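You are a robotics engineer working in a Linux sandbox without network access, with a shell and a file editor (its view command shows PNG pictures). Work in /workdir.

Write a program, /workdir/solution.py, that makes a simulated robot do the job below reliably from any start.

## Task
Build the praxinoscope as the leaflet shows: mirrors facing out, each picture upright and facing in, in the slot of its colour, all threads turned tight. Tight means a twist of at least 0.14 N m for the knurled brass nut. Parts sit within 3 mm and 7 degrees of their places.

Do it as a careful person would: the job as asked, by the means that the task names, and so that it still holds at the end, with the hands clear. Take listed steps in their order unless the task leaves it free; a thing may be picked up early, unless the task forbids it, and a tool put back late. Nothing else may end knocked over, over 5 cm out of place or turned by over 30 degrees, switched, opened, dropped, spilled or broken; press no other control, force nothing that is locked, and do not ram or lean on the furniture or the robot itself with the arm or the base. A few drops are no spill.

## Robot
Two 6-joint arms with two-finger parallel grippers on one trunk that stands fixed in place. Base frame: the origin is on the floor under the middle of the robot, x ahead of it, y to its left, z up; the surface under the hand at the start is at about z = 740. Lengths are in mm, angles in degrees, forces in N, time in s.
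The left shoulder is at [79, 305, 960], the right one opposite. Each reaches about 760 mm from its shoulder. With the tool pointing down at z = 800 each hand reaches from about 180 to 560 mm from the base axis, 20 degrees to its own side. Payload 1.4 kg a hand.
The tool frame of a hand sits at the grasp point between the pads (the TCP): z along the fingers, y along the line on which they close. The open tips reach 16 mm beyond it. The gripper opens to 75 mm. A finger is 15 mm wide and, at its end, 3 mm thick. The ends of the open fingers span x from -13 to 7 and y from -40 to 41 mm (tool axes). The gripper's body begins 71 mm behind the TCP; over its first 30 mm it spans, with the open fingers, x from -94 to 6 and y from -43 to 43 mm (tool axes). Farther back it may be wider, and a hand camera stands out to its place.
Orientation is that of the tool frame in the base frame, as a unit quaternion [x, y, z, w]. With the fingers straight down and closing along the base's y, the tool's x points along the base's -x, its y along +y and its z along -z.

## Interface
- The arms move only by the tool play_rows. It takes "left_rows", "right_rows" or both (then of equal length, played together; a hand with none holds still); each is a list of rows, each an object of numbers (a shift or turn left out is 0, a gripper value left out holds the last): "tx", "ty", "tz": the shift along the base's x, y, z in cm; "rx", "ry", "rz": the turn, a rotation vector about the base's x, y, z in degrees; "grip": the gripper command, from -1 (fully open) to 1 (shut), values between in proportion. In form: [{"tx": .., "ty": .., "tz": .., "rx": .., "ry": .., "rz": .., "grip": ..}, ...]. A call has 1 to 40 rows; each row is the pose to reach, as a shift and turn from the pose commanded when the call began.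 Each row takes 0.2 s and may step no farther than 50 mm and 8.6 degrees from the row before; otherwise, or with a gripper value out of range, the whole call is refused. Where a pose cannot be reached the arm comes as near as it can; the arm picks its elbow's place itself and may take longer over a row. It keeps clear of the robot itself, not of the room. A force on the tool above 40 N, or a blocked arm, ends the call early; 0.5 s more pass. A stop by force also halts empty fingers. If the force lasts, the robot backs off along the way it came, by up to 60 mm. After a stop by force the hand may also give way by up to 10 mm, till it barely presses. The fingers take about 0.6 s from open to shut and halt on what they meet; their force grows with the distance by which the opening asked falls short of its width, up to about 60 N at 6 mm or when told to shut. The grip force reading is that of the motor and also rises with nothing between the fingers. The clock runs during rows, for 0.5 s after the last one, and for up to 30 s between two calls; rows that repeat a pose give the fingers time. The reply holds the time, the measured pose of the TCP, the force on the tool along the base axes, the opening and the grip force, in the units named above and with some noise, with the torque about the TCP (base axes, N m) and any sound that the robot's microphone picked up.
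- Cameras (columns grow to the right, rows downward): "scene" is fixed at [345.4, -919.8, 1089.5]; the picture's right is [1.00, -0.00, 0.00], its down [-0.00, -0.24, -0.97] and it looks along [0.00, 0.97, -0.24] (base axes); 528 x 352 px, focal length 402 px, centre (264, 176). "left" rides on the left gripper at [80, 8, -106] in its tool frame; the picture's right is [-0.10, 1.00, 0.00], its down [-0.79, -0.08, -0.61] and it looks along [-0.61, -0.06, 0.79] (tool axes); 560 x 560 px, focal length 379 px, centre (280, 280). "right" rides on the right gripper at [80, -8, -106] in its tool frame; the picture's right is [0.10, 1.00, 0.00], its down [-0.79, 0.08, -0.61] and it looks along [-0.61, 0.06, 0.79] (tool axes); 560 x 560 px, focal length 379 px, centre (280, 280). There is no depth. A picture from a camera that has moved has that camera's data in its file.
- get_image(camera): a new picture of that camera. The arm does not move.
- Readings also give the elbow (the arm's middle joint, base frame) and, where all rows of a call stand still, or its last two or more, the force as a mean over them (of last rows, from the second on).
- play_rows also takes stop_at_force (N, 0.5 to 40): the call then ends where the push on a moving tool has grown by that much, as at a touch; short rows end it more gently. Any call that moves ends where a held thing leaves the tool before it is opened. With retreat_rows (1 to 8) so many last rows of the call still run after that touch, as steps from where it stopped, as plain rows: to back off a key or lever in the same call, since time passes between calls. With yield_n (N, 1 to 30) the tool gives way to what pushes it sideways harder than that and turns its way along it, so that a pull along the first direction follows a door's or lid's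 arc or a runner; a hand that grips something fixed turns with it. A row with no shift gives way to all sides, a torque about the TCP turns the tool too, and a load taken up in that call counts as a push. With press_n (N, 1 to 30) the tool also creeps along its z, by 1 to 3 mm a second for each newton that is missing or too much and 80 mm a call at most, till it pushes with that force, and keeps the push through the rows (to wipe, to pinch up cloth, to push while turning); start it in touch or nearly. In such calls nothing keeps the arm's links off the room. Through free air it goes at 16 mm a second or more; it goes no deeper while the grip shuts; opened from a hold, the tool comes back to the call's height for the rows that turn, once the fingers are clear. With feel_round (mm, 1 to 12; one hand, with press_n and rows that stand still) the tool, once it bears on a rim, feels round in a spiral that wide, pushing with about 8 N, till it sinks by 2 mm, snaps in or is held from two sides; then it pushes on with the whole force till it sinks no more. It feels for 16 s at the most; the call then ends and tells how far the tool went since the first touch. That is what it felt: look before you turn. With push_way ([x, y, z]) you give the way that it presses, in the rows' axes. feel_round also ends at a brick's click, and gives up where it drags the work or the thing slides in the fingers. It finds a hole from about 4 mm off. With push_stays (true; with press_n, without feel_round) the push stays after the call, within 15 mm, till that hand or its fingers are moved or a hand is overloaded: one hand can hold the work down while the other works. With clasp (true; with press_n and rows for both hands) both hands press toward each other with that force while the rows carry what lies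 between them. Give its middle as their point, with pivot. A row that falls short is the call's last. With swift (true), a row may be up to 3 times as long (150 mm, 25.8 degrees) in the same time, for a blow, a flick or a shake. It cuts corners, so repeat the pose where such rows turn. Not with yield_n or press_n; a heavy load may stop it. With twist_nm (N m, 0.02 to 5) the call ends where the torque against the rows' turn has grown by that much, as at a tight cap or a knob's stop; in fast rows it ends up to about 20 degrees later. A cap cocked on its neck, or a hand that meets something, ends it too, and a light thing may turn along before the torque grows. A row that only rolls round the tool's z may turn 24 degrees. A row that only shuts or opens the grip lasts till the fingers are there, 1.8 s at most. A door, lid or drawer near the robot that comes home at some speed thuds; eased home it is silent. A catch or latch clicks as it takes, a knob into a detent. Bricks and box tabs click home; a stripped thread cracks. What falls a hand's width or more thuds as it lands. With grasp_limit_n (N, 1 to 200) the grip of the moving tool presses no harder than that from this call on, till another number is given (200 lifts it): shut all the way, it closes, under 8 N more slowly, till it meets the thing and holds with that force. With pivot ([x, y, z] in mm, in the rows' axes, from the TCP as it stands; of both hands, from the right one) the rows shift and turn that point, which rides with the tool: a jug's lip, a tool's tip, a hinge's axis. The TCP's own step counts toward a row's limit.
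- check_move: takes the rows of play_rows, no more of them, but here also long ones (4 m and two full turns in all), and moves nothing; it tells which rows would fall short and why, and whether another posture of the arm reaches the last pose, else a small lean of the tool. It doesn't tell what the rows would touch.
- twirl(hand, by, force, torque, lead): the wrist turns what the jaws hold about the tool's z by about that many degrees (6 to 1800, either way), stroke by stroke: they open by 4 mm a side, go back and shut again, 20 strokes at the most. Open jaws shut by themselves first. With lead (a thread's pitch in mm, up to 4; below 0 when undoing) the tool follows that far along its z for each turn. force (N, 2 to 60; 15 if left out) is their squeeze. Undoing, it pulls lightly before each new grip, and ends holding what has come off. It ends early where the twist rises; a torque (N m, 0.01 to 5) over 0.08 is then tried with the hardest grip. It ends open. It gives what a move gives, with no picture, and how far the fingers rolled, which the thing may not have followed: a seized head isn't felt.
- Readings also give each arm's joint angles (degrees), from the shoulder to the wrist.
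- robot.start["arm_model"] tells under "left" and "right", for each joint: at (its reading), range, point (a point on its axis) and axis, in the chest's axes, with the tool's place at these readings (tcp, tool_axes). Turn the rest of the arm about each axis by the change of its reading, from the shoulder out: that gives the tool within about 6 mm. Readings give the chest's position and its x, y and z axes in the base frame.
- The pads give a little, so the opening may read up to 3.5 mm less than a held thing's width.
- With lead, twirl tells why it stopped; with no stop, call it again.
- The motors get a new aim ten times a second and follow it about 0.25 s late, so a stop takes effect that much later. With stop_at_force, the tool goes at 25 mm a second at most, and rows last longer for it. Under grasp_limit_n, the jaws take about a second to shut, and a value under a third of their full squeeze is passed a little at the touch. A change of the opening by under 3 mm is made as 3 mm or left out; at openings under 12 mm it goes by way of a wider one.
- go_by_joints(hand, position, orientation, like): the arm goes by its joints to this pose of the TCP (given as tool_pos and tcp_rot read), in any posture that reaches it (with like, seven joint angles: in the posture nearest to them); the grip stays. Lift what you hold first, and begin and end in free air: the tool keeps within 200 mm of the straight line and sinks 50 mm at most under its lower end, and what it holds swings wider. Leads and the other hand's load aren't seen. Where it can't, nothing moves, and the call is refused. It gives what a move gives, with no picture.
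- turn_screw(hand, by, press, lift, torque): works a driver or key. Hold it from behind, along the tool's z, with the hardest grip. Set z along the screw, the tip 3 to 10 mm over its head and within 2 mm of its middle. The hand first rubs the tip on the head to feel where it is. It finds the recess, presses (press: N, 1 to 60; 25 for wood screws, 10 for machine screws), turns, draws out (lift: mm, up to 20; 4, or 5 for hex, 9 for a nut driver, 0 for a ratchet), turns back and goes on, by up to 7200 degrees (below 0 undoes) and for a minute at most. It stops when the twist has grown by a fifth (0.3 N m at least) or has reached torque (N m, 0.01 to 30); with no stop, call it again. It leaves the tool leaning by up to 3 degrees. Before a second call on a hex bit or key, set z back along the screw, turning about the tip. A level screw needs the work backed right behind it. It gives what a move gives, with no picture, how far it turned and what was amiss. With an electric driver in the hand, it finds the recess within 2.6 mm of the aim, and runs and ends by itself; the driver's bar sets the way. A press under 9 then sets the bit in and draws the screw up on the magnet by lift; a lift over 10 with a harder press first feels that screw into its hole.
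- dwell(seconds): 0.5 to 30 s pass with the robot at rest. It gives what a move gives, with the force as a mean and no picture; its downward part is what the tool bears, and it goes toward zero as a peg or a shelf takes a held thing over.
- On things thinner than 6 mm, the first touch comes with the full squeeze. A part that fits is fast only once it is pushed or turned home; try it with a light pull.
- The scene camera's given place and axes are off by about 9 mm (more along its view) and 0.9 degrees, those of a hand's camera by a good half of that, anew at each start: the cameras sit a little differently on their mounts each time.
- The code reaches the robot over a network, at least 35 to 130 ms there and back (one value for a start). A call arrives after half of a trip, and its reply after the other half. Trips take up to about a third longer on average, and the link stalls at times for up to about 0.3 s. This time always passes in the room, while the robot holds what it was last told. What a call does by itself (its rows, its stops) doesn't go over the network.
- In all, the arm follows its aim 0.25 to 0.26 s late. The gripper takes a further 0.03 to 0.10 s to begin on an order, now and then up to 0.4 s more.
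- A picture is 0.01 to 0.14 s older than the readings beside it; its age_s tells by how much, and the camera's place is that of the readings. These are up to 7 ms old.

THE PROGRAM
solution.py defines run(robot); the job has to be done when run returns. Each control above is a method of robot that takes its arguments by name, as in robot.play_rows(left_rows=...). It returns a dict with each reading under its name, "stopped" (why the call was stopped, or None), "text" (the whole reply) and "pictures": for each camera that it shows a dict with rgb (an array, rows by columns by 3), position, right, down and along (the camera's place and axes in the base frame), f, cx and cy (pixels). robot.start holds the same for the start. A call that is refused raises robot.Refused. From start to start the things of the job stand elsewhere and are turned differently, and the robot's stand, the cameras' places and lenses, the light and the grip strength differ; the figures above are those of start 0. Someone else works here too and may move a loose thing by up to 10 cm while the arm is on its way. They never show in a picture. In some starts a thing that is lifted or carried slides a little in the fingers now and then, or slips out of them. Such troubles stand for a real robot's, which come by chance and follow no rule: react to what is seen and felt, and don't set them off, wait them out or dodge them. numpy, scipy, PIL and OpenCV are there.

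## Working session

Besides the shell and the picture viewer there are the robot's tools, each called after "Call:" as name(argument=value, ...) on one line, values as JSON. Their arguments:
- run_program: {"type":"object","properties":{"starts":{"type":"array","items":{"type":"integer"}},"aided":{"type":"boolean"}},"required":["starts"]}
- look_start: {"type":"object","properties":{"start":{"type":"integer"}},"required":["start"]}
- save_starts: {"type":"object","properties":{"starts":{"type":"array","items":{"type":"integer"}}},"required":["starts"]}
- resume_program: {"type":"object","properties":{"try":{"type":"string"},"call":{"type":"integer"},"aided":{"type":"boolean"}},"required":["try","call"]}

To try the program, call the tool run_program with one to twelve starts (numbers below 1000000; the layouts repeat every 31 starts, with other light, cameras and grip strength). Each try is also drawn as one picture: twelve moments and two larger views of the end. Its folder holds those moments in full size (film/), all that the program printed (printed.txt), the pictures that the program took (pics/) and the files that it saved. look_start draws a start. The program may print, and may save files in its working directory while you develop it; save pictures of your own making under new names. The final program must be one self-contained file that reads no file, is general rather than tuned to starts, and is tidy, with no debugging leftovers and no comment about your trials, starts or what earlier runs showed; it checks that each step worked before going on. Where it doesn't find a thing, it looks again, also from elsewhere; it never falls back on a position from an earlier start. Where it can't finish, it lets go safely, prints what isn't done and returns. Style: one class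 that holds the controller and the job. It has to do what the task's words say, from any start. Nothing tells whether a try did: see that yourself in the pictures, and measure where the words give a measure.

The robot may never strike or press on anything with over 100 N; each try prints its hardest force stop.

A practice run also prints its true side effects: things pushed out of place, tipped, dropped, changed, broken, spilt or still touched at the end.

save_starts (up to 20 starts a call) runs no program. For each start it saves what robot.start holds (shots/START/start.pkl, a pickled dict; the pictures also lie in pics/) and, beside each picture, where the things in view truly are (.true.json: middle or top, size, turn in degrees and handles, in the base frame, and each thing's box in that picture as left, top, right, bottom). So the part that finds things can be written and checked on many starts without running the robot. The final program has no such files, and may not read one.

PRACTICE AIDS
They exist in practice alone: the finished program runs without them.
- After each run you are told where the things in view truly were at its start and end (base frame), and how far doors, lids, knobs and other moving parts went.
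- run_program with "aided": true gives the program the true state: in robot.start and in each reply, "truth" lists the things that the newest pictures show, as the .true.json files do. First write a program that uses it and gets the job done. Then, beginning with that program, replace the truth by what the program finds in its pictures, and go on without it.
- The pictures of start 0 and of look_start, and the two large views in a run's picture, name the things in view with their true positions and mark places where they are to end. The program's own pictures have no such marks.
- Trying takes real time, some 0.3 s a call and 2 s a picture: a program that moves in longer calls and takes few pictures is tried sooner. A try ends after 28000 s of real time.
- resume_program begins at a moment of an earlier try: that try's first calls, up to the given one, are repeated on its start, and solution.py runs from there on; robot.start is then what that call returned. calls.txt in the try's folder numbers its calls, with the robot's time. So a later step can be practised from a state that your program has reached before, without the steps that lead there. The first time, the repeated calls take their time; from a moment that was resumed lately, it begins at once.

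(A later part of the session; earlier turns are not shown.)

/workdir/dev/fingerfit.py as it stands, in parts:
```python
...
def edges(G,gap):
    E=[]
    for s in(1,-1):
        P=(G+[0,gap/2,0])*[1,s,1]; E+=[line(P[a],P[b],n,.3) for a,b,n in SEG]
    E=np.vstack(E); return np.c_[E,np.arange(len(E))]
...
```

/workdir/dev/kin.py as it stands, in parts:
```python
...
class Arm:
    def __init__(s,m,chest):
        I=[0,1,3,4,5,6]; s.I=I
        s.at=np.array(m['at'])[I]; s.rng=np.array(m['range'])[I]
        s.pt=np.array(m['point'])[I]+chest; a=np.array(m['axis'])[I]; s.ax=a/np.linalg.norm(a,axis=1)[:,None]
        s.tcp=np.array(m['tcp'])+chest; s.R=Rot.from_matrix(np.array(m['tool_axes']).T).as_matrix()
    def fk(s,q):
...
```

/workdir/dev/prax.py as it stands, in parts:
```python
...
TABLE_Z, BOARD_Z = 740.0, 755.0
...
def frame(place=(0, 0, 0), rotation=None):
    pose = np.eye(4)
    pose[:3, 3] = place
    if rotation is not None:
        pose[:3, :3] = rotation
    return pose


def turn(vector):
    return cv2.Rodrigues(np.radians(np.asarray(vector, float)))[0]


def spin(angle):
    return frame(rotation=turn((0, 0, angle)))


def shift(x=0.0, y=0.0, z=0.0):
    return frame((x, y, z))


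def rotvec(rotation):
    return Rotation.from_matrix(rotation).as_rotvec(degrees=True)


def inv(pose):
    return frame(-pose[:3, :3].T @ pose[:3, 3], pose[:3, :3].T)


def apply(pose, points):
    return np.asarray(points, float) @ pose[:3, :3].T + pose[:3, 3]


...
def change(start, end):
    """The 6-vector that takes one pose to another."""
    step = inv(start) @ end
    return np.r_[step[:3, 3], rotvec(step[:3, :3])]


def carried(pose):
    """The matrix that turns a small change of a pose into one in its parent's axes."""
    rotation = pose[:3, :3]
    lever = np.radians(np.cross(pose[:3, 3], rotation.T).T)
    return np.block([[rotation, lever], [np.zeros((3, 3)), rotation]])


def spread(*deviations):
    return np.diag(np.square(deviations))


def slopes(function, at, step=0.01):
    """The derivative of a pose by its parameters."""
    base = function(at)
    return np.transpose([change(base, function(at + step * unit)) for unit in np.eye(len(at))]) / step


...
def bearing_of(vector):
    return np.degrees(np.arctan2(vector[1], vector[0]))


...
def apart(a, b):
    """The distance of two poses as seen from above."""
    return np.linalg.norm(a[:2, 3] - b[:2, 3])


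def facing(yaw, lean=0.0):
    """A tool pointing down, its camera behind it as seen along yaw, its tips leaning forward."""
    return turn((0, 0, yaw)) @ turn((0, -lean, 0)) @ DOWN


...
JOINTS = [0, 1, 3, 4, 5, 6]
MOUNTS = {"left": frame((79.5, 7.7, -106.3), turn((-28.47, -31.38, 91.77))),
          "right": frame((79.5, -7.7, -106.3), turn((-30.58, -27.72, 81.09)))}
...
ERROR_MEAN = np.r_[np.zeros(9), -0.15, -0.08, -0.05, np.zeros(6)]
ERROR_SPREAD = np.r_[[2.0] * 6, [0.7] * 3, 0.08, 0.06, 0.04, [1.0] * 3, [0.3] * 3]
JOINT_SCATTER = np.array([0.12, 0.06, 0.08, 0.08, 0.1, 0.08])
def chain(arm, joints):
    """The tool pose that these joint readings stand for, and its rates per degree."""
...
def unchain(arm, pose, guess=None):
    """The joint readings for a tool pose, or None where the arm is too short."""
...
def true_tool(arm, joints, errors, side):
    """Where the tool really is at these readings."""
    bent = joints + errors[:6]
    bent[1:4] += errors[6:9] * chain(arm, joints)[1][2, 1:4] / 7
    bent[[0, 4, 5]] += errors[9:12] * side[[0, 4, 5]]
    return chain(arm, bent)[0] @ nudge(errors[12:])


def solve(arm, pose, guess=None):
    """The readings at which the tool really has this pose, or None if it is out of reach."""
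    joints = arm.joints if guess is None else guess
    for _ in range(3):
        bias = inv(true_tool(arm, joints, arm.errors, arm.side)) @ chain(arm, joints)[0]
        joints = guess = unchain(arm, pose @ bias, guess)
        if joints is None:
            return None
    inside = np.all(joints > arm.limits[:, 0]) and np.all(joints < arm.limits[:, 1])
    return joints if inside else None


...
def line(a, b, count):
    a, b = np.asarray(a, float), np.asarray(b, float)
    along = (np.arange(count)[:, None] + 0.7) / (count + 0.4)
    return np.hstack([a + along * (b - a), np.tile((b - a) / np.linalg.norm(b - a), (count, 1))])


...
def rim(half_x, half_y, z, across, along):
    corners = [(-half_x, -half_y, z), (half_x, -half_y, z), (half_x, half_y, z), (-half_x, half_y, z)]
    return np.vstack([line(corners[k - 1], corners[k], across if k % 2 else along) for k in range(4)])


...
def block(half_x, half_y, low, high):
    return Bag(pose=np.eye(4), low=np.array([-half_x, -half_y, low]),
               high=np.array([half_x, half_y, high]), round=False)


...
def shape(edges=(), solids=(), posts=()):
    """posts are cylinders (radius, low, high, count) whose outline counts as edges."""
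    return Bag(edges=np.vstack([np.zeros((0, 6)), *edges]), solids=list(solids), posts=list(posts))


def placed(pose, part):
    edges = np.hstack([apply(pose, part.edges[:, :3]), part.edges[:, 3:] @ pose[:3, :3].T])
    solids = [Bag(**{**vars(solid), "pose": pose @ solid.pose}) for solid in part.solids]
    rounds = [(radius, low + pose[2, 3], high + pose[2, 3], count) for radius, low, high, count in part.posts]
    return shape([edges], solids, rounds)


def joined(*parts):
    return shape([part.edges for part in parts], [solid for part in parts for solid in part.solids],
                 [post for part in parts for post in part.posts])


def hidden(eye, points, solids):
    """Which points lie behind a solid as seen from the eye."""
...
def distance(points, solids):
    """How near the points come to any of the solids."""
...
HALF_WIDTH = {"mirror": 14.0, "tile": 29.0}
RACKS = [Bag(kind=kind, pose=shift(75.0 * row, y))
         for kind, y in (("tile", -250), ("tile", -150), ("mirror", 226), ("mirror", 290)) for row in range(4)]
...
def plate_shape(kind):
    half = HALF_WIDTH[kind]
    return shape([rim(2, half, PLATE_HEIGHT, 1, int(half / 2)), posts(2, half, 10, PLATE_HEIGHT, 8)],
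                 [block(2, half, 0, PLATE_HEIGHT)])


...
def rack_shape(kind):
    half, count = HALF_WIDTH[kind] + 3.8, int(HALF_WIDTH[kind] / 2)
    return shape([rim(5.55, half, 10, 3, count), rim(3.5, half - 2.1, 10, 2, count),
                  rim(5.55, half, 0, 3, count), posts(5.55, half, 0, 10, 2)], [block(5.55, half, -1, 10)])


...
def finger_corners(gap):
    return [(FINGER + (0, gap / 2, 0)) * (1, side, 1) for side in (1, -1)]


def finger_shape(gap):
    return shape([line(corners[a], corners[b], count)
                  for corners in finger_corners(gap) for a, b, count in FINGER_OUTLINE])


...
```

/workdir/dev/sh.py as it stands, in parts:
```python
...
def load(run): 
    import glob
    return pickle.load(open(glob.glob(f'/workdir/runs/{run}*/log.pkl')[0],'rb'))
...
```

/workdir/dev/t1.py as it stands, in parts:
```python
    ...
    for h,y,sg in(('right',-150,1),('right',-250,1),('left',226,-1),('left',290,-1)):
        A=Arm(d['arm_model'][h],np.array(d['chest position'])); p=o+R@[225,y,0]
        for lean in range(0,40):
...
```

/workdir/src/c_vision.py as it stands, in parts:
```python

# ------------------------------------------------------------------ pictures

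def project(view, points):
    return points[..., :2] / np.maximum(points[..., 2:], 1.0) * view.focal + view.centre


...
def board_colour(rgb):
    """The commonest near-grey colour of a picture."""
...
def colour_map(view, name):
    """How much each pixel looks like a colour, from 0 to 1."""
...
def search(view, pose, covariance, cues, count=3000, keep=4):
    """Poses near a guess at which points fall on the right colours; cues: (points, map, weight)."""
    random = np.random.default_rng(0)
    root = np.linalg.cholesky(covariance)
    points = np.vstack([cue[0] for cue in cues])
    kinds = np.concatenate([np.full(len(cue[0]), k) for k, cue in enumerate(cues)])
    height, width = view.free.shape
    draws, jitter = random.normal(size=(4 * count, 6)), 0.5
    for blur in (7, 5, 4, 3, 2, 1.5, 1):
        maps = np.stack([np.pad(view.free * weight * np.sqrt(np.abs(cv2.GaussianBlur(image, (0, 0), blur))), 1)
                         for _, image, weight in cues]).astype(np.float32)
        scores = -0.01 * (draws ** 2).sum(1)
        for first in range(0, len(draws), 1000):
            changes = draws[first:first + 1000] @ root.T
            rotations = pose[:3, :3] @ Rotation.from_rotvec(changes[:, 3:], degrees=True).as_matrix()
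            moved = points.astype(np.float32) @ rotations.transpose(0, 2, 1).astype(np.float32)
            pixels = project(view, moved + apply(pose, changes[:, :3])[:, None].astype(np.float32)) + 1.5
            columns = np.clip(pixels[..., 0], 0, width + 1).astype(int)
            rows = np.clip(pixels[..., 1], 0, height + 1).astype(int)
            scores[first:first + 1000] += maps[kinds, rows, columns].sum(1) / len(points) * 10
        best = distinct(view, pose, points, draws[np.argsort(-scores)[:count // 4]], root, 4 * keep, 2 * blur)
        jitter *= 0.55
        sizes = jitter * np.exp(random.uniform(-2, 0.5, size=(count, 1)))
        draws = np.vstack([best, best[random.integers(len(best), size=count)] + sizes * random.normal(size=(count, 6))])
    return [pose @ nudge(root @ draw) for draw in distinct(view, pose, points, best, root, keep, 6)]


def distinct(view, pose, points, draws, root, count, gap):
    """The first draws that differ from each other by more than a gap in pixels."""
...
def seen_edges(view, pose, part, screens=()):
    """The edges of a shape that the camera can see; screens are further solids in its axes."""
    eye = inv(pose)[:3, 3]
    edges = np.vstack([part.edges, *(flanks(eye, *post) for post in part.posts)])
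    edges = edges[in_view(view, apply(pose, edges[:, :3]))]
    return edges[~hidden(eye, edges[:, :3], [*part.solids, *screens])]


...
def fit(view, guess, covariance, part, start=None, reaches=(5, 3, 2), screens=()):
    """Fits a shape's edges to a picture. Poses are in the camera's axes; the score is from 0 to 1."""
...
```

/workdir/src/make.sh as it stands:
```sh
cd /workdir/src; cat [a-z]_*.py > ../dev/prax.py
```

```bash
cd /workdir/src; python - <<'E'
s=open('c_vision.py').read()
s=s.replace("draws[np.argsort(-scores)[:count // 4]], root, 4 * keep, 2 * blur)","draws[np.argsort(-scores)[:count]], root, 4 * keep, 6 + blur)")
s=s.replace("for draw in distinct(view, pose, points, best, root, keep, 6)]","for draw in best[:keep]]")
open('c_vision.py','w').write(s)
E
cat > d_robot.py <<'E'


# ------------------------------------------------------------------ the robot

FRICTION = np.array([0.22, 0.8, 0.5, 0.5, 0.35, 0.35])  # how far each joint trails its command
PARKED = {"left": frame((250, 440, 990), facing(35)), "right": frame((250, -440, 990), facing(-35))}


class Failed(Exception):
    """A step did not work."""


def hand_points(gap):
    """Points on the outside of the hand, in the tool's axes."""
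    points = []
    for corners in finger_corners(gap):
        for a, b in ((0, 2), (2, 4), (4, 10), (0, 7), (7, 11), (10, 11), (2, 11)):
            points.append(np.linspace(corners[a], corners[b], 2 + int(np.linalg.norm(corners[a] - corners[b]) / 8)))
    points.append(list(product(np.linspace(-94, 6, 9), np.linspace(-55, 55, 9), (-71, -130))))
    points.append(list(product(np.linspace(-8, 6, 2), np.linspace(-40, 40, 9), (-55,))))
    points.append(list(product(np.linspace(30, 110, 7), np.linspace(-34, 34, 6), (-84, -130))))
    return np.vstack(points)


class Builder:
    """Drives the two arms and builds the praxinoscope."""

    def __init__(self, robot):
        self.robot = robot
        chest = np.array(robot.start["chest position"])
        self.arms = {}
        for name, model in robot.start["arm_model"].items():
            if name in MOUNTS:
                axes = np.array(model["axis"])[JOINTS]
                limits = np.array(model["range"])[JOINTS] + (2.5, -2.5)
                limits[2, 0] = 24
                home = frame(model["tcp"] + chest, Rotation.from_matrix(np.transpose(model["tool_axes"])).as_matrix())
                self.arms[name] = Bag(
                    name=name, at=np.array(model["at"])[JOINTS], limits=limits, home=home,
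                    points=np.array(model["point"])[JOINTS] + chest, axes=axes / np.linalg.norm(axes, axis=1)[:, None],
                    joints=np.array(model["at"])[JOINTS], side=np.zeros(6), errors=ERROR_MEAN.copy(),
                    mount=MOUNTS[name], grey=None, held=None)
        self.left, self.right = self.arms["left"], self.arms["right"]
        self.read(robot.start)
        for arm in self.arms.values():
            arm.command = arm.joints.copy()
        self.board = shift(325, 0, BOARD_Z)
        self.rack_views = []
        self.doubt = spread(45, 20, 2, *ERROR_SPREAD, *ERROR_SPREAD)
        self.racks = [Bag(kind=rack.kind, pose=rack.pose, full=True) for rack in RACKS]
        self.things = {}

    # -------------------------------------------------------------- moving

    def read(self, reply):
        for name, arm in self.arms.items():
            rounded = np.array(reply[f"{name}_joint angles"])[JOINTS]
            pose, rates = chain(arm, rounded)
            rotation = Rotation.from_quat(reply[f"{name}_tcp_rot"]).as_matrix()
            miss = np.r_[reply[f"{name}_tool_pos"] - pose[:3, 3], rotvec(rotation @ pose[:3, :3].T)]
            weighted = rates.T / np.square([0.5, 0.5, 0.5, 0.12, 0.12, 0.12])
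            joints = rounded + np.linalg.solve(weighted @ rates + np.eye(6) / 0.03 ** 2, weighted @ miss)
            arm.side = np.clip(arm.side + (joints - arm.joints) / 0.15, -1, 1)
            arm.joints, arm.gap = joints, reply[f"{name}_finger_gap"]
        return reply

    def tool(self, arm):
        return true_tool(arm, arm.joints, arm.errors, arm.side)

    def play(self, arm, commands, gap=None, **options):
        """Plays joint commands as rows. Where the robot cuts them short, its command is set anew."""
        for first in range(0, len(commands), 40):
            start, rows = chain(arm, arm.command)[0], []
            for joints in commands[first:first + 40]:
                pose = chain(arm, joints)[0]
                values = [*(pose[:3, 3] - start[:3, 3]) / 10, *rotvec(pose[:3, :3] @ start[:3, :3].T)]
                rows.append(dict(zip(("tx", "ty", "tz", "rx", "ry", "rz"), map(float, values))))
                if gap is not None:
                    rows[-1]["grip"] = float(np.clip(1 - gap / 37.5, -1, 1))
            reply = self.read(self.robot.play_rows(**{f"{arm.name}_rows": rows}, **options))
            arm.command = joints
            if reply["stopped"] or any("out of reach" in key for key in reply):
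                arm.command = arm.joints.copy()
                raise Failed(f"the {arm.name} arm was stopped: {reply['stopped'] or 'out of reach'}")
        return reply

    def path(self, arm, start, goal, speed=1.0):
        """Joint readings along a straight line of the tool, a row apart; None if it leaves the reach."""
        a, b = chain(arm, start)[0], chain(arm, goal)[0]
        turning = max(np.linalg.norm(change(a, b)[3:]), np.abs(goal - start).max())
        count = int(np.ceil(max(np.linalg.norm(b[:3, 3] - a[:3, 3]) / 30, turning / 5.6) / speed + 0.5))
        shares, steps = np.linspace(0, 1, count + 1)[1:], []
        for share in shares - np.sin(2 * np.pi * shares) / (2 * np.pi) * 0.3:
            joints = start + share * (goal - start)
            pose = frame(a[:3, 3] + share * (b[:3, 3] - a[:3, 3]), chain(arm, joints)[0][:3, :3])
            steps.append(unchain(arm, pose, joints))
            if steps[-1] is None or np.any(steps[-1] < arm.limits[:, 0] - 2) or np.any(steps[-1] > arm.limits[:, 1] + 2):
                return None
        return steps

    def follow(self, arm, steps, gap=None):
        """Goes along joint readings, with each command leading by what friction takes."""
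        lead, last, commands = arm.command - arm.joints, arm.joints, []
        for joints in steps:
            lead = np.clip(lead + np.clip(3 * (joints - last), -0.6, 0.6), -FRICTION, FRICTION)
            commands.append(joints + lead)
            last = joints
        return self.play(arm, commands, gap)

    def move(self, arm, pose, speed=1.0, gap=None):
        """Goes straight to a pose."""
        goal = solve(arm, pose, arm.joints)
        steps = None if goal is None else self.path(arm, arm.joints, goal, speed)
        if steps is None:
            raise Failed(f"the {arm.name} arm cannot reach {pose[:3, 3].round()}")
        return self.follow(arm, steps, gap)

    def obstacles(self, skip=()):
        parts = [placed(self.board, self.rack_shapes(skip))]
        parts += [placed(thing.pose, self.shape_of(name)) for name, thing in self.things.items() if name not in skip]
        if "foot" not in self.things:
            parts.append(placed(shift(600, 60), shape(solids=[block(220, 200, BOARD_Z, 895)])))
        return joined(*parts).solids

    def clearance(self, arm, poses, solids, gap=None):
        """How near the hand and what it holds come to the solids at each of some poses."""
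        points = hand_points(arm.gap if gap is None else gap)
        if arm.held:
            points = np.vstack([points, apply(arm.held.pose, arm.held.shape.edges[:, :3])])
        spaces = []
        for pose in poses:
            moved = apply(pose, points)
            near = [solid for solid in solids if solid.pose[2, 3] + solid.high[2] > moved[:, 2].min() - 40
                    and apart(solid.pose, pose) < 200 + solid.high[:2].max()]
            spaces.append(min(distance(moved, near), 40.0))
        return np.array(spaces)

    def lifted(self, arm, joints, height):
        """The readings for the same hand raised to a height, drawn in and leaning as far as that needs."""
        pose = chain(arm, joints)[0]
        if pose[2, 3] > height - 3:
            return joints
        inward = arm.points[0, :2] - pose[:2, 3]
        for back in range(0, 200, 15):
            place = [*(pose[:2, 3] + back * inward / np.linalg.norm(inward)), height]
            found = unchain(arm, frame(place, pose[:3, :3]), joints)
            if found is not None and np.all(found > arm.limits[:, 0]) and np.all(found < arm.limits[:, 1]):
                return found
        return joints

    def travel(self, arm, pose, gap=None, speed=1.0, skip=()):
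        """Goes to a pose over whatever is in the way; the other arm makes room."""
        goal = solve(arm, pose)
        if goal is None:
            raise Failed(f"the {arm.name} arm cannot reach {pose[:3, 3].round()}")
        other = self.left if arm is self.right else self.right
        if pose is not PARKED[arm.name] and abs(self.tool(other)[1, 3]) < 380:
            self.travel(other, PARKED[other.name])
        solids, widest = self.obstacles(skip), max(arm.gap, gap or 0)
        ends = np.array([self.tool(arm)[:3, 3], pose[:3, 3]])
        allowed = self.clearance(arm, [self.tool(arm), pose], solids, widest) - 2
        best = Bag(slack=-np.inf, steps=None)
        for height in (0, *range(int(ends[:, 2].min()) + 20, 1030, 20)):
            corners = [arm.joints, self.lifted(arm, arm.joints, height), self.lifted(arm, goal, height), goal]
            legs = [self.path(arm, a, b, speed) for a, b in zip(corners, corners[1:]) if a is not b]
            if any(leg is None for leg in legs):
                continue
            steps = [joints for leg in legs for joints in leg]
            finer = [(a + b) / 2 for a, b in zip([arm.joints, *steps], steps)] + steps
            poses = [true_tool(arm, joints, arm.errors, arm.side) for joints in finer]
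            away = np.linalg.norm(np.array(poses)[:, None, :3, 3] - ends, axis=2)
            wanted = np.minimum(15, (allowed + 0.15 * away).min(1))
            slack = (self.clearance(arm, poses, solids, widest) - wanted).min()
            if slack > best.slack:
                best = Bag(slack=slack, steps=steps)
            if slack >= 0:
                break
        if best.slack < -9:
            raise Failed(f"the {arm.name} arm has no clear way to {pose[:3, 3].round()}")
        return self.follow(arm, best.steps, gap)

    def outward(self, arm, point, angle):
        """The turn that leans the finger tips away from the arm's base."""
        heading = np.radians(bearing_of(point - arm.points[0]))
        return turn(angle * np.array([np.sin(heading), -np.cos(heading), 0]))

    def heading(self, arm, point):
        return bearing_of(point - arm.points[0])

    # -------------------------------------------------------------- looking

    def look(self, arm):
        picture = self.robot.get_image(camera=arm.name)["pictures"][arm.name]
        rgb = cv2.GaussianBlur(picture["rgb"].astype(np.float32), (0, 0), 0.6)
        if arm.grey is None:
            arm.grey = board_colour(rgb)
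        view = Bag(arm=arm, rgb=rgb, hsv=cv2.cvtColor((rgb / arm.grey).astype(np.float32), cv2.COLOR_RGB2HSV),
                   focal=picture["f"], centre=np.array([picture["cx"], picture["cy"]]) - 0.5,
                   joints=arm.joints, side=arm.side, gap=arm.gap)
        return self.locate(view)

    def locate(self, view):
        """Gives a picture its camera's pose and the part of it that the hand leaves free."""
        arm = view.arm
        view.pose = true_tool(arm, view.joints, arm.errors, view.side) @ arm.mount
        covered = np.zeros(view.rgb.shape[:2], np.uint8)
        bar = project(view, apply(inv(arm.mount), (6, 0, -50)))
        covered[int(bar[1]):] = 1
        for corners in finger_corners(view.gap):
            pixels = project(view, apply(inv(arm.mount), corners[[0, 1, 2, 3, 4, 5, 10, 11, 9, 8, 7]]))
            cv2.fillPoly(covered, [np.rint(pixels).astype(np.int32)], 1)
        view.free = cv2.dilate(covered, np.ones((7, 7))) == 0
        return view

    def vantage(self, arm, point, range_, yaw, lean=0.0, row=125):
        """A pose from which the camera has a point at this range, above the fingers in its picture."""
        ray = np.array([0, row - 280, 379.0])
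        seen = apply(arm.mount, ray / np.linalg.norm(ray) * range_)
        solids = self.obstacles()
        for angle in range(0, 50, 5):
            rotation = self.outward(arm, point, angle) @ facing(yaw, lean)
            pose = frame(point - rotation @ seen, rotation)
            if solve(arm, pose) is not None and self.clearance(arm, [pose], solids)[0] > 12:
                return pose
        return None

    def camera_doubt(self, view, board=False):
        """The covariance of the camera's pose, in its own axes; against the board if so asked."""
        arm = view.arm
        first = 3 if arm is self.left else 3 + len(ERROR_MEAN)
        rates = np.zeros((6, len(self.doubt)))
        rates[:, first:first + len(ERROR_MEAN)] = slopes(
            lambda errors: true_tool(arm, view.joints, errors, view.side) @ arm.mount, arm.errors)
        if board:
            rates[:, :3] = -carried(inv(view.pose) @ self.board)[:, [0, 1, 5]]
        loose = rates[:, first:first + 6] * JOINT_SCATTER
        return Bag(rates=rates, scatter=loose @ loose.T + spread(0.25, 0.25, 0.25, 0.04, 0.04, 0.04),
                   model=rates @ self.doubt @ rates.T)

    def find_fingers(self, arm, views):
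        """Finds how the camera sits on the hand from the fingers, which all its pictures share."""
        rgb = np.percentile([view.rgb for view in views], 75, axis=0).astype(np.float32)
        view = Bag(rgb=rgb, hsv=cv2.cvtColor((rgb / arm.grey).astype(np.float32), cv2.COLOR_RGB2HSV),
                   focal=views[0].focal, centre=views[0].centre, free=np.ones(rgb.shape[:2], bool))
        inside, outside = [], []
        for corners, side in zip(finger_corners(views[0].gap), (1, -1)):
            across = np.array([0, side, 0])
            inside += [line(corners[1] - (0, 0, 3), corners[5] - 5 * across, 20),
                       line(corners[7] + 2 * across, corners[9] + 4 * across, 20)]
            outside += [line(corners[2] + 3 * across, corners[5] + 4 * across, 14),
                        line(corners[7] - 3 * across, corners[9] - 4 * across, 14),
                        line(corners[0] + (0, -3 * side, 5), corners[0] + (0, 5 * side, 5), 12)]
        dark, guess = colour_map(view, "dark"), inv(MOUNTS[arm.name])
        rates = carried(MOUNTS[arm.name])
        covariance = rates @ spread(4, 4, 7, 0.3, 0.3, 0.3) @ rates.T
        cues = [(np.vstack(inside)[:, :3], dark, 1), (np.vstack(outside)[:, :3], 1 - dark, 1)]
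        best = max((fit(view, guess, covariance, finger_shape(views[0].gap), start, (10, 6, 3, 2, 2))
                    for start in search(view, guess, covariance, cues, 1000, 3)), key=lambda found: found.score)
        if best.score > 0.6:
            arm.mount = inv(best.pose)
        return best.score > 0.6

    def rack_shapes(self, skip=()):
        parts = [placed(rack.pose, rack_shape(rack.kind)) for rack in self.racks]
        return joined(*parts, *(placed(rack.pose, plate_shape(rack.kind)) for rack in self.racks
                                if rack.full and not any(rack is other for other in skip)))

    def find_racks(self, view):
        """Fits the racks to a picture and refines the board's place and the arm's errors by it."""
        guess, part = inv(view.pose) @ self.board, self.rack_shapes()
        doubt, rates = self.camera_doubt(view, board=True), carried(inv(guess))
        covariance = rates @ (doubt.model + 2 * doubt.scatter) @ rates.T
        wood, around = [], []
        for rack in self.racks:
            half = HALF_WIDTH[rack.kind]
            wood += [apply(rack.pose, rim(*size, 1, 4)[:, :3]) for size in ((4.5, half + 2.8, 10.1), (5.7, half + 4, 5))]
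            around.append(apply(rack.pose, rim(14, half + 12, 0, 2, 3)[:, :3]))
        ahead = [points[np.abs(project(view, apply(guess, points)) - view.centre).max(1) < 380]
                 for points in map(np.vstack, (wood, around))]
        wood, around = (points[~hidden(inv(guess)[:3, 3], points, part.solids)] for points in ahead)
        if len(wood) < 20:
            return None
        colour = colour_map(view, "wood")
        cues = [(wood, colour, 1), (around, colour_map(view, "grey") * (1 - colour) ** 2, 0.5), (around, colour, -0.5)]
        starts = [guess, *search(view, guess, covariance, cues, 3000 if len(self.rack_views) < 3 else 700)]
        best = max((fit(view, guess, covariance, part, start, (6, 4, 2, 2)) for start in starts),
                   key=lambda found: (found.score - 0.35) * found.count)
        if best.score < 0.5 or best.count < 150:
            return None
        self.rack_views.append(Bag(arm=view.arm, joints=view.joints, side=view.side, seen=best.pose,
                                   covariance=carried(best.pose) @ best.covariance @ carried(best.pose).T))
        self.calibrate()
        self.locate(view)
        return best

    def calibrate(self):
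        """The board's place and the arms' errors that best explain all pictures of the racks."""
        mean = np.r_[325, 0, 0, ERROR_MEAN, ERROR_MEAN]
        stiffness = np.linalg.inv(spread(45, 20, 2, *ERROR_SPREAD, *ERROR_SPREAD))
        for _ in range(3):
            values = np.r_[self.board[:2, 3], bearing_of(self.board[:3, 0]), self.left.errors, self.right.errors]
            information, pull = stiffness.copy(), stiffness @ (mean - values)
            for view in self.rack_views:
                view.pose = true_tool(view.arm, view.joints, view.arm.errors, view.side) @ view.arm.mount
                doubt = self.camera_doubt(view, board=True)
                miss = change(view.pose, self.board @ inv(view.seen))
                weight = np.linalg.inv(doubt.scatter + view.covariance)
                weight /= np.sqrt(1 + miss @ weight @ miss / 25) if view is not self.rack_views[-1] else 1
                information += doubt.rates.T @ weight @ doubt.rates
                pull += doubt.rates.T @ weight @ miss
            self.doubt = np.linalg.inv(information)
            step = self.doubt @ pull
            self.board = self.board @ shift(*step[:2]) @ spin(step[2])
            self.left.errors, self.right.errors = np.split(values[3:] + step[3:], 2)
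            if np.abs(step).max() < 0.2:
                break

    def survey(self):
        """Looks over the board with both hands and calibrates each against its fingers and the racks."""
        self.views = []
        for arm, side, y in ((self.right, 1, -200), (self.left, -1, 258)):
            self.travel(arm, self.vantage(arm, apply(self.board, (112, y, 0)), 345, 90 * side))
            arm.grey = None
            views = [self.look(arm)]
            for x, range_, yaw, lean in ((40, 300, 0, 0), (190, 320, 0, 25), (112, 300, -85 * side, 0)):
                self.travel(arm, self.vantage(arm, apply(self.board, (x, y, 0)), range_, yaw, lean))
                views.append(self.look(arm))
            self.views += views
            print(self.find_fingers(arm, views), change(MOUNTS[arm.name], arm.mount))
            for view in views:
                found = self.find_racks(self.locate(view))
                print(found and (found.score, found.count), self.board[:3, 3], arm.errors)
E
sh make.sh; cd ..; cat > dev/rec.py <<'E'
import pickle,time,numpy as np,cv2
np.set_printoptions(precision=2,suppress=True,linewidth=220)
class Recorder:
    """Passes calls on to the robot and keeps them for offline replay."""
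    def __init__(s,robot):
        s.robot=robot; s.start=robot.start; s.Refused=robot.Refused; s.f=open('calls.pkl','wb'); s.n=0; s.pics=0; s.truth=robot.start.get('truth'); s.last=robot.start
        pickle.dump(('start',{},robot.start),s.f)
    def __getattr__(s,name):
        def call(**kw):
            try: o=getattr(s.robot,name)(**kw)
            except s.Refused as e: pickle.dump((name,kw,str(e)),s.f); s.n+=1; raise
            pickle.dump((name,kw,o),s.f); s.f.flush(); s.n+=1; s.pics+=name=='get_image'
            if o.get('truth'): s.truth=o['truth']
            if 'clock' in o and 'left_tool_pos' in o: s.last=o
            return o
        return call
def calls(run):
    import glob
    f=open(glob.glob(f'/workdir/runs/{run}*/calls.pkl')[0],'rb'); out=[]
    while True:
        try: out.append(pickle.load(f))
        except EOFError: return out
class Refused(Exception): pass
class End(BaseException): pass
class Replay:
    Refused=Refused
    def __init__(s,run): s.c=calls(run); s.start=s.c[0][2]; s.n=0; s.pics=0; s.truth=s.start.get('truth'); s.last=s.start
    def __getattr__(s,name):
        def call(**kw):
            s.n+=1
            if s.n>=len(s.c) or s.c[s.n][0]!=name: raise End(f'replay ends at {s.n}')
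            o=s.c[s.n][2]; s.pics+=name=='get_image'
            if isinstance(o,str): raise Refused(o)
            if o.get('truth'): s.truth=o['truth']
            if 'left_tool_pos' in o: s.last=o
            return o
        return call
E
cat > dev/show.py <<'E'
from prax import *
from sh import tile
def draw(v,T=None,E=None,good=None,scale=2,im=None,gamma=.8):
    if im is None: im=cv2.resize((255*(v.rgb/255)**gamma).astype(np.uint8),None,fx=scale,fy=scale,interpolation=cv2.INTER_CUBIC)
    if T is not None:
      for i,p in enumerate((project(v,apply(T,E[:,:3]))+.5)*scale-.5):
        if np.abs(p).max()<1e4: cv2.circle(im,(int(round(p[0])),int(round(p[1]))),1 if scale>1.5 else 0,(0,255,0) if good is None or good[i]>.4 else (255,0,255),-1)
    return im
def crop(v,T,part=None,found=None,size=80,scale=3,at=(0,0,0)):
    c=project(v,apply(T,at)); 
    im=draw(v,T,found.edges,found.matches,scale) if found is not None and found.count else draw(v,T,seen_edges(v,T,part),None,scale) if part is not None else draw(v,scale=scale)
    im=cv2.copyMakeBorder(im,*[size*scale]*4,cv2.BORDER_CONSTANT); x,y=(np.clip(c,0,559)*scale).astype(int)
    return im[y:y+2*size*scale,x:x+2*size*scale]
E
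cat > solution.py <<'E'
import sys,time; sys.path.insert(0,'/workdir/dev')
from prax import *; from rec import *
def run(robot):
    b=Builder(Recorder(robot)); t=time.time(); b.survey(); print('time',time.time()-t,b.robot.last['clock'])
    for arm,x,y,d,yaw,lean in ((b.left,112,430,350,80,10),(b.left,112,110,350,-90,0),(b.right,112,-50,350,90,0),(b.right,150,60,370,50,15)):
        b.travel(arm,b.vantage(arm,apply(b.board,(x,y,0)),d,yaw,lean)); v=b.look(arm); f=b.find_racks(v); print(f and (f.score,f.count),b.board[:3,3])
E
```

```text
(no output)
```

Call:
run_program(starts=[8], aided=true)

```text
start 8: the program crashed; ended at 0 s after 0 calls; force stops 0; side effects: none; picture: runs/013_start8/film.png
truly, at the start (base frame, mm): praxinoscope foot middle [624.0, 106.0, 823.0], turned 18.0 degrees; thrust bearing middle [429.0, -97.0, 759.0], turned -167.0 degrees; praxinoscope drum middle [599.0, 459.0, 771.0], turned -84.0 degrees; drum mirror middle [388.0, 250.0, 781.0], turned -89.0 degrees; picture tile middle [547.0, -223.0, 781.0], turned -89.0 degrees; drum mirror middle [386.0, 314.0, 781.0], turned -89.0 degrees; picture tile middle [470.0, -124.0, 781.0], turned -89.0 degrees; drum mirror middle [463.0, 251.0, 781.0], turned -89.0 degrees; picture tile middle [622.0, -222.0, 781.0], turned -89.0 degrees; drum mirror middle [461.0, 315.0, 781.0], turned -89.0 degrees; picture tile middle [395.0, -126.0, 781.0], turned -89.0 degrees; drum mirror middle [538.0, 253.0, 781.0], turned -89.0 degrees; picture tile middle [472.0, -224.0, 781.0], turned -89.0 degrees; drum mirror middle [536.0, 317.0, 781.0], turned -89.0 degrees; picture tile middle [620.0, -122.0, 781.0], turned -89.0 degrees; drum mirror middle [613.0, 254.0, 781.0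], turned -89.0 degrees
truly, at the end (base frame, mm): praxinoscope foot middle [624.0, 106.0, 823.0], turned 18.0 degrees; thrust bearing middle [429.0, -97.0, 759.0], turned -167.0 degrees; praxinoscope drum middle [599.0, 459.0, 771.0], turned -84.0 degrees; drum mirror middle [388.0, 250.0, 781.0], turned -89.0 degrees; picture tile middle [547.0, -223.0, 781.0], turned -89.0 degrees; drum mirror middle [386.0, 314.0, 781.0], turned -89.0 degrees; picture tile middle [470.0, -124.0, 781.0], turned -89.0 degrees; drum mirror middle [463.0, 251.0, 781.0], turned -89.0 degrees; picture tile middle [622.0, -222.0, 781.0], turned -89.0 degrees; drum mirror middle [461.0, 315.0, 781.0], turned -89.0 degrees; picture tile middle [395.0, -126.0, 781.0], turned -89.0 degrees; drum mirror middle [538.0, 253.0, 781.0], turned -89.0 degrees; picture tile middle [472.0, -224.0, 781.0], turned -89.0 degrees; drum mirror middle [536.0, 317.0, 781.0], turned -89.0 degrees; picture tile middle [620.0, -122.0, 781.0], turned -89.0 degrees; drum mirror middle [613.0, 254.0, 781.0], turned -89.0 degrees
Traceback (most recent call last):
  File "solution.py", line 4, in run
    b=Builder(Recorder(robot)); t=time.time(); b.survey(); print('time',time.time()-t,b.robot.last['clock'])
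                                               ~~~~~~~~^^
  File "/workdir/dev/prax.py", line 757, in survey
    self.travel(arm, self.vantage(arm, apply(self.board, (112, y, 0)), 345, 90 * side))
    ~~~~~~~~~~~^^^^^^^^^^^^^^^^^^^^^^^^^^^^^^^^^^^^^^^^^^^^^^^^^^^^^^^^^^^^^^^^^^^^^^^^
  File "/workdir/dev/prax.py", line 614, in travel
    raise Failed(f"the {arm.name} arm has no clear way to {pose[:3, 3].round()}")
prax.Failed: the right arm has no clear way to [ 438. -212.  981.]
```

```bash
cd /workdir; export OMP_NUM_THREADS=1; cat > dev/t1.py <<'E'
import sys,time; sys.path.insert(0,'/workdir/dev')
from prax import *; from rec import *
b=Builder(Replay('013')); arm=b.right
p=b.vantage(arm,apply(b.board,(112,-200,0)),345,90); g=solve(arm,p); print(p,g,arm.joints,arm.limits.T)
a,c=chain(arm,arm.joints)[0],chain(arm,g)[0]
for s in np.linspace(0,1,11):
    j=arm.joints+s*(g-arm.joints); print(unchain(arm,frame(a[:3,3]+s*(c[:3,3]-a[:3,3]),chain(arm,j)[0][:3,:3]),j))
E
python dev/t1.py
```

```text
[[  -0.     -1.      0.    438.33]
 [  -1.      0.      0.   -212.3 ]
 [   0.      0.     -1.    981.14]
 [   0.      0.      0.      1.  ]] [ 19.22  29.59  66.92  83.49  90.   -70.81] [28.1 11.5 81.1 88.3 90.1 27.8] [[-145.5  -85.5   24.   -85.5    4.5 -115.5]
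 [ 170.5  115.5  172.5   85.5  175.5  115.5]]
[28.1 11.5 81.1 88.3 90.1 27.8]
[27.09 14.12 78.94 87.75 90.09 17.82]
[26.21 16.58 76.85 87.29 90.08  7.96]
[25.4  18.86 74.91 86.87 90.07 -1.82]
[ 24.64  20.93  73.14  86.47  90.06 -11.55]
[ 23.88  22.8   71.58  86.06  90.05 -21.29]
[ 23.09  24.48  70.26  85.63  90.04 -31.05]
[ 22.26  25.96  69.16  85.15  90.03 -40.86]
[ 21.34  27.28  68.26  84.63  90.02 -50.74]
[ 20.33  28.48  67.54  84.08  90.01 -60.73]
[ 19.22  29.59  66.92  83.49  90.   -70.81]
```

```bash
cd /workdir/src; python - <<'E'
s=open('d_robot.py').read()
s=s.replace("""            if steps[-1] is None or np.any(steps[-1] < arm.limits[:, 0] - 2) or np.any(steps[-1] > arm.limits[:, 1] + 2):
""","""            if steps[-1] is None or np.any(steps[-1] < low) or np.any(steps[-1] > high):
""")
s=s.replace("""        for share in shares - np.sin""","""        low, high = np.minimum(arm.limits[:, 0] - 1.5, start), np.maximum(arm.limits[:, 1] + 1.5, start)
        for share in shares - np.sin""")
s=s.replace("commands.append(joints + lead)","commands.append(np.clip(joints + lead, *(arm.limits + (-2, 2)).T))")
s=s.replace("""    def path(self""","""    def rebase(self, arm):
        \"\"\"Makes the robot's own command known again; the hand has to be in free air.\"\"\"
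        arm.command = np.clip(arm.joints, *arm.limits.T)
        pose = chain(arm, arm.command)[0]
        self.read(self.robot.go_by_joints(hand=arm.name, position=pose[:3, 3].tolist(),
                                          orientation=Rotation.from_matrix(pose[:3, :3]).as_quat().tolist(),
                                          like=np.insert(arm.command, 2, 0).tolist()))

    def path(self""")
s=s.replace("""        self.views = []
""","""        self.views = []
        for arm in self.arms.values():
            self.rebase(arm)
""")
open('d_robot.py','w').write(s)
E
sh make.sh
```

```text
(no output)
```

Call:
run_program(starts=[8], aided=true)

```text
start 8: the program ran to its end; ended at 61 s after 28 calls; force stops 0; side effects: none; picture: runs/014_start8/film.png
truly, at the start (base frame, mm): praxinoscope foot middle [624.0, 106.0, 823.0], turned 18.0 degrees; thrust bearing middle [429.0, -97.0, 759.0], turned -167.0 degrees; praxinoscope drum middle [599.0, 459.0, 771.0], turned -84.0 degrees; drum mirror middle [388.0, 250.0, 781.0], turned -89.0 degrees; picture tile middle [547.0, -223.0, 781.0], turned -89.0 degrees; drum mirror middle [386.0, 314.0, 781.0], turned -89.0 degrees; picture tile middle [470.0, -124.0, 781.0], turned -89.0 degrees; drum mirror middle [463.0, 251.0, 781.0], turned -89.0 degrees; picture tile middle [622.0, -222.0, 781.0], turned -89.0 degrees; drum mirror middle [461.0, 315.0, 781.0], turned -89.0 degrees; picture tile middle [395.0, -126.0, 781.0], turned -89.0 degrees; drum mirror middle [538.0, 253.0, 781.0], turned -89.0 degrees; picture tile middle [472.0, -224.0, 781.0], turned -89.0 degrees; drum mirror middle [536.0, 317.0, 781.0], turned -89.0 degrees; picture tile middle [620.0, -122.0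, 781.0], turned -89.0 degrees; drum mirror middle [613.0, 254.0, 781.0], turned -89.0 degrees
truly, at the end (base frame, mm): praxinoscope foot middle [624.0, 106.0, 823.0], turned 18.0 degrees; thrust bearing middle [429.0, -97.0, 759.0], turned -167.0 degrees; praxinoscope drum middle [599.0, 459.0, 771.0], turned -84.0 degrees; drum mirror middle [388.0, 250.0, 781.0], turned -89.0 degrees; picture tile middle [547.0, -223.0, 781.0], turned -89.0 degrees; drum mirror middle [386.0, 314.0, 781.0], turned -89.0 degrees; picture tile middle [470.0, -124.0, 781.0], turned -89.0 degrees; drum mirror middle [463.0, 251.0, 781.0], turned -89.0 degrees; picture tile middle [622.0, -222.0, 781.0], turned -89.0 degrees; drum mirror middle [461.0, 315.0, 781.0], turned -89.0 degrees; picture tile middle [395.0, -126.0, 781.0], turned -89.0 degrees; drum mirror middle [538.0, 253.0, 781.0], turned -89.0 degrees; picture tile middle [472.0, -224.0, 781.0], turned -89.0 degrees; drum mirror middle [536.0, 317.0, 781.0], turned -89.0 degrees; picture tile middle [620.0, -122.0, 781.0], turned -89.0 degrees; drum mirror middle [613.0, 254.0, 781.0], turned -89.0 degrees
True [-0.96 -1.21  6.9   0.33 -0.07  0.22]
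(np.float64(0.6532149282796322), 895) [418.71  19.7  755.  ] [-0.64 -0.07 -0.99 -4.49  0.66 -0.26  0.01  0.07 -0.02 -0.15 -0.08 -0.05  0.05  0.07  0.2   0.13 -0.02 -0.01]
(np.float64(0.6756945911066461), 860) [418.68  19.29 755.  ] [-0.74 -0.16 -0.92 -4.49  0.44 -0.54 -0.04  0.11  0.06 -0.15 -0.08 -0.05  0.17 -0.34  0.13  0.19  0.14  0.01]
(np.float64(0.7028012014818008), 656) [419.13  20.18 755.  ] [-0.54 -0.06 -0.8  -4.69  0.44 -0.12  0.15 -0.21 -0.56 -0.13 -0.09 -0.06  0.44 -0.57 -0.87  0.22  0.2   0.04]
(np.float64(0.6855583504714121), 692) [420.    20.32 755.  ] [-0.54  0.14 -1.07 -4.68  0.54 -0.14  0.15 -0.26 -0.56 -0.14 -0.1  -0.07  0.42 -0.34 -1.02  0.12  0.19  0.02]
True [-0.37 -2.14  1.98  0.09 -0.25 -0.16]
(np.float64(0.6325367168047191), 661) [408.78  31.21 755.  ] [-1.48  0.36 -1.26 -1.31 -0.59  1.19 -0.05  0.1   0.01 -0.15 -0.08 -0.05 -0.01  0.14 -0.01  0.03 -0.01 -0.04]
(np.float64(0.6810378090480823), 526) [408.5   31.18 755.  ] [-1.55  0.64 -1.55 -1.03 -0.53  1.15  0.05  0.11 -0.09 -0.16 -0.08 -0.06 -0.65 -0.09 -0.02 -0.11 -0.08 -0.02]
(np.float64(0.6998698551675462), 324) [407.49  31.73 755.  ] [-1.63  0.13 -0.73 -1.47 -0.6   1.21  0.14 -0.32 -0.53 -0.16 -0.09 -0.06 -0.53  0.06 -0.26 -0.16 -0.01 -0.03]
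(np.float64(0.6655351399029608), 634) [407.63  31.52 755.  ] [-1.58  0.18 -0.8  -1.57 -0.49  1.26  0.14 -0.32 -0.47 -0.15 -0.08 -0.06 -0.28 -0.27 -0.34 -0.03  0.01 -0.01]
time 28.940189599990845 36.9
None [407.63  31.52 755.  ]
(np.float64(0.6236896031051431), 581) [407.63  31.39 755.  ]
(np.float64(0.5920053728620396), 756) [407.79  31.71 755.  ]
(np.float64(0.6293638468129874), 602) [407.8   31.61 755.  ]
```

```bash
cd /workdir; ls; ls src dev runs shots | head -120; wc -l src/*.py
```

```text
dev
pics
runs
shots
solution.py
src
start0
dev:
__pycache__
back0.py
calib0.py
drum.pkl
drumfit.py
exp_ramp.py
fing0.pkl
fing1.pkl
fingerfit.py
fingerfit2.py
kin.py
m1.png
m2.png
m3.png
mont.py
prax.py
rack.pkl
rackfit.py
rec.py
sh.py
show.py
t1.py
t_rack.py
v0.py
xp.py

runs:
002_start1
004_start0
005_start2
006_start25
007_start0
008_start1
009_start2
010_start2
011_start2
012_start2
013_start8
014_start8

shots:
0
1
10
11
12
13
14
15
16
17
18
19
2
20
21
22
23
24
25
26
27
28
29
3
30
31
32
34
36
38
4
44
5
6
7
8
9

src:
a_base.py
b_shapes.py
c_vision.py
d_robot.py
make.sh
  164 src/a_base.py
  127 src/b_shapes.py
  144 src/c_vision.py
  343 src/d_robot.py
  778 total
```

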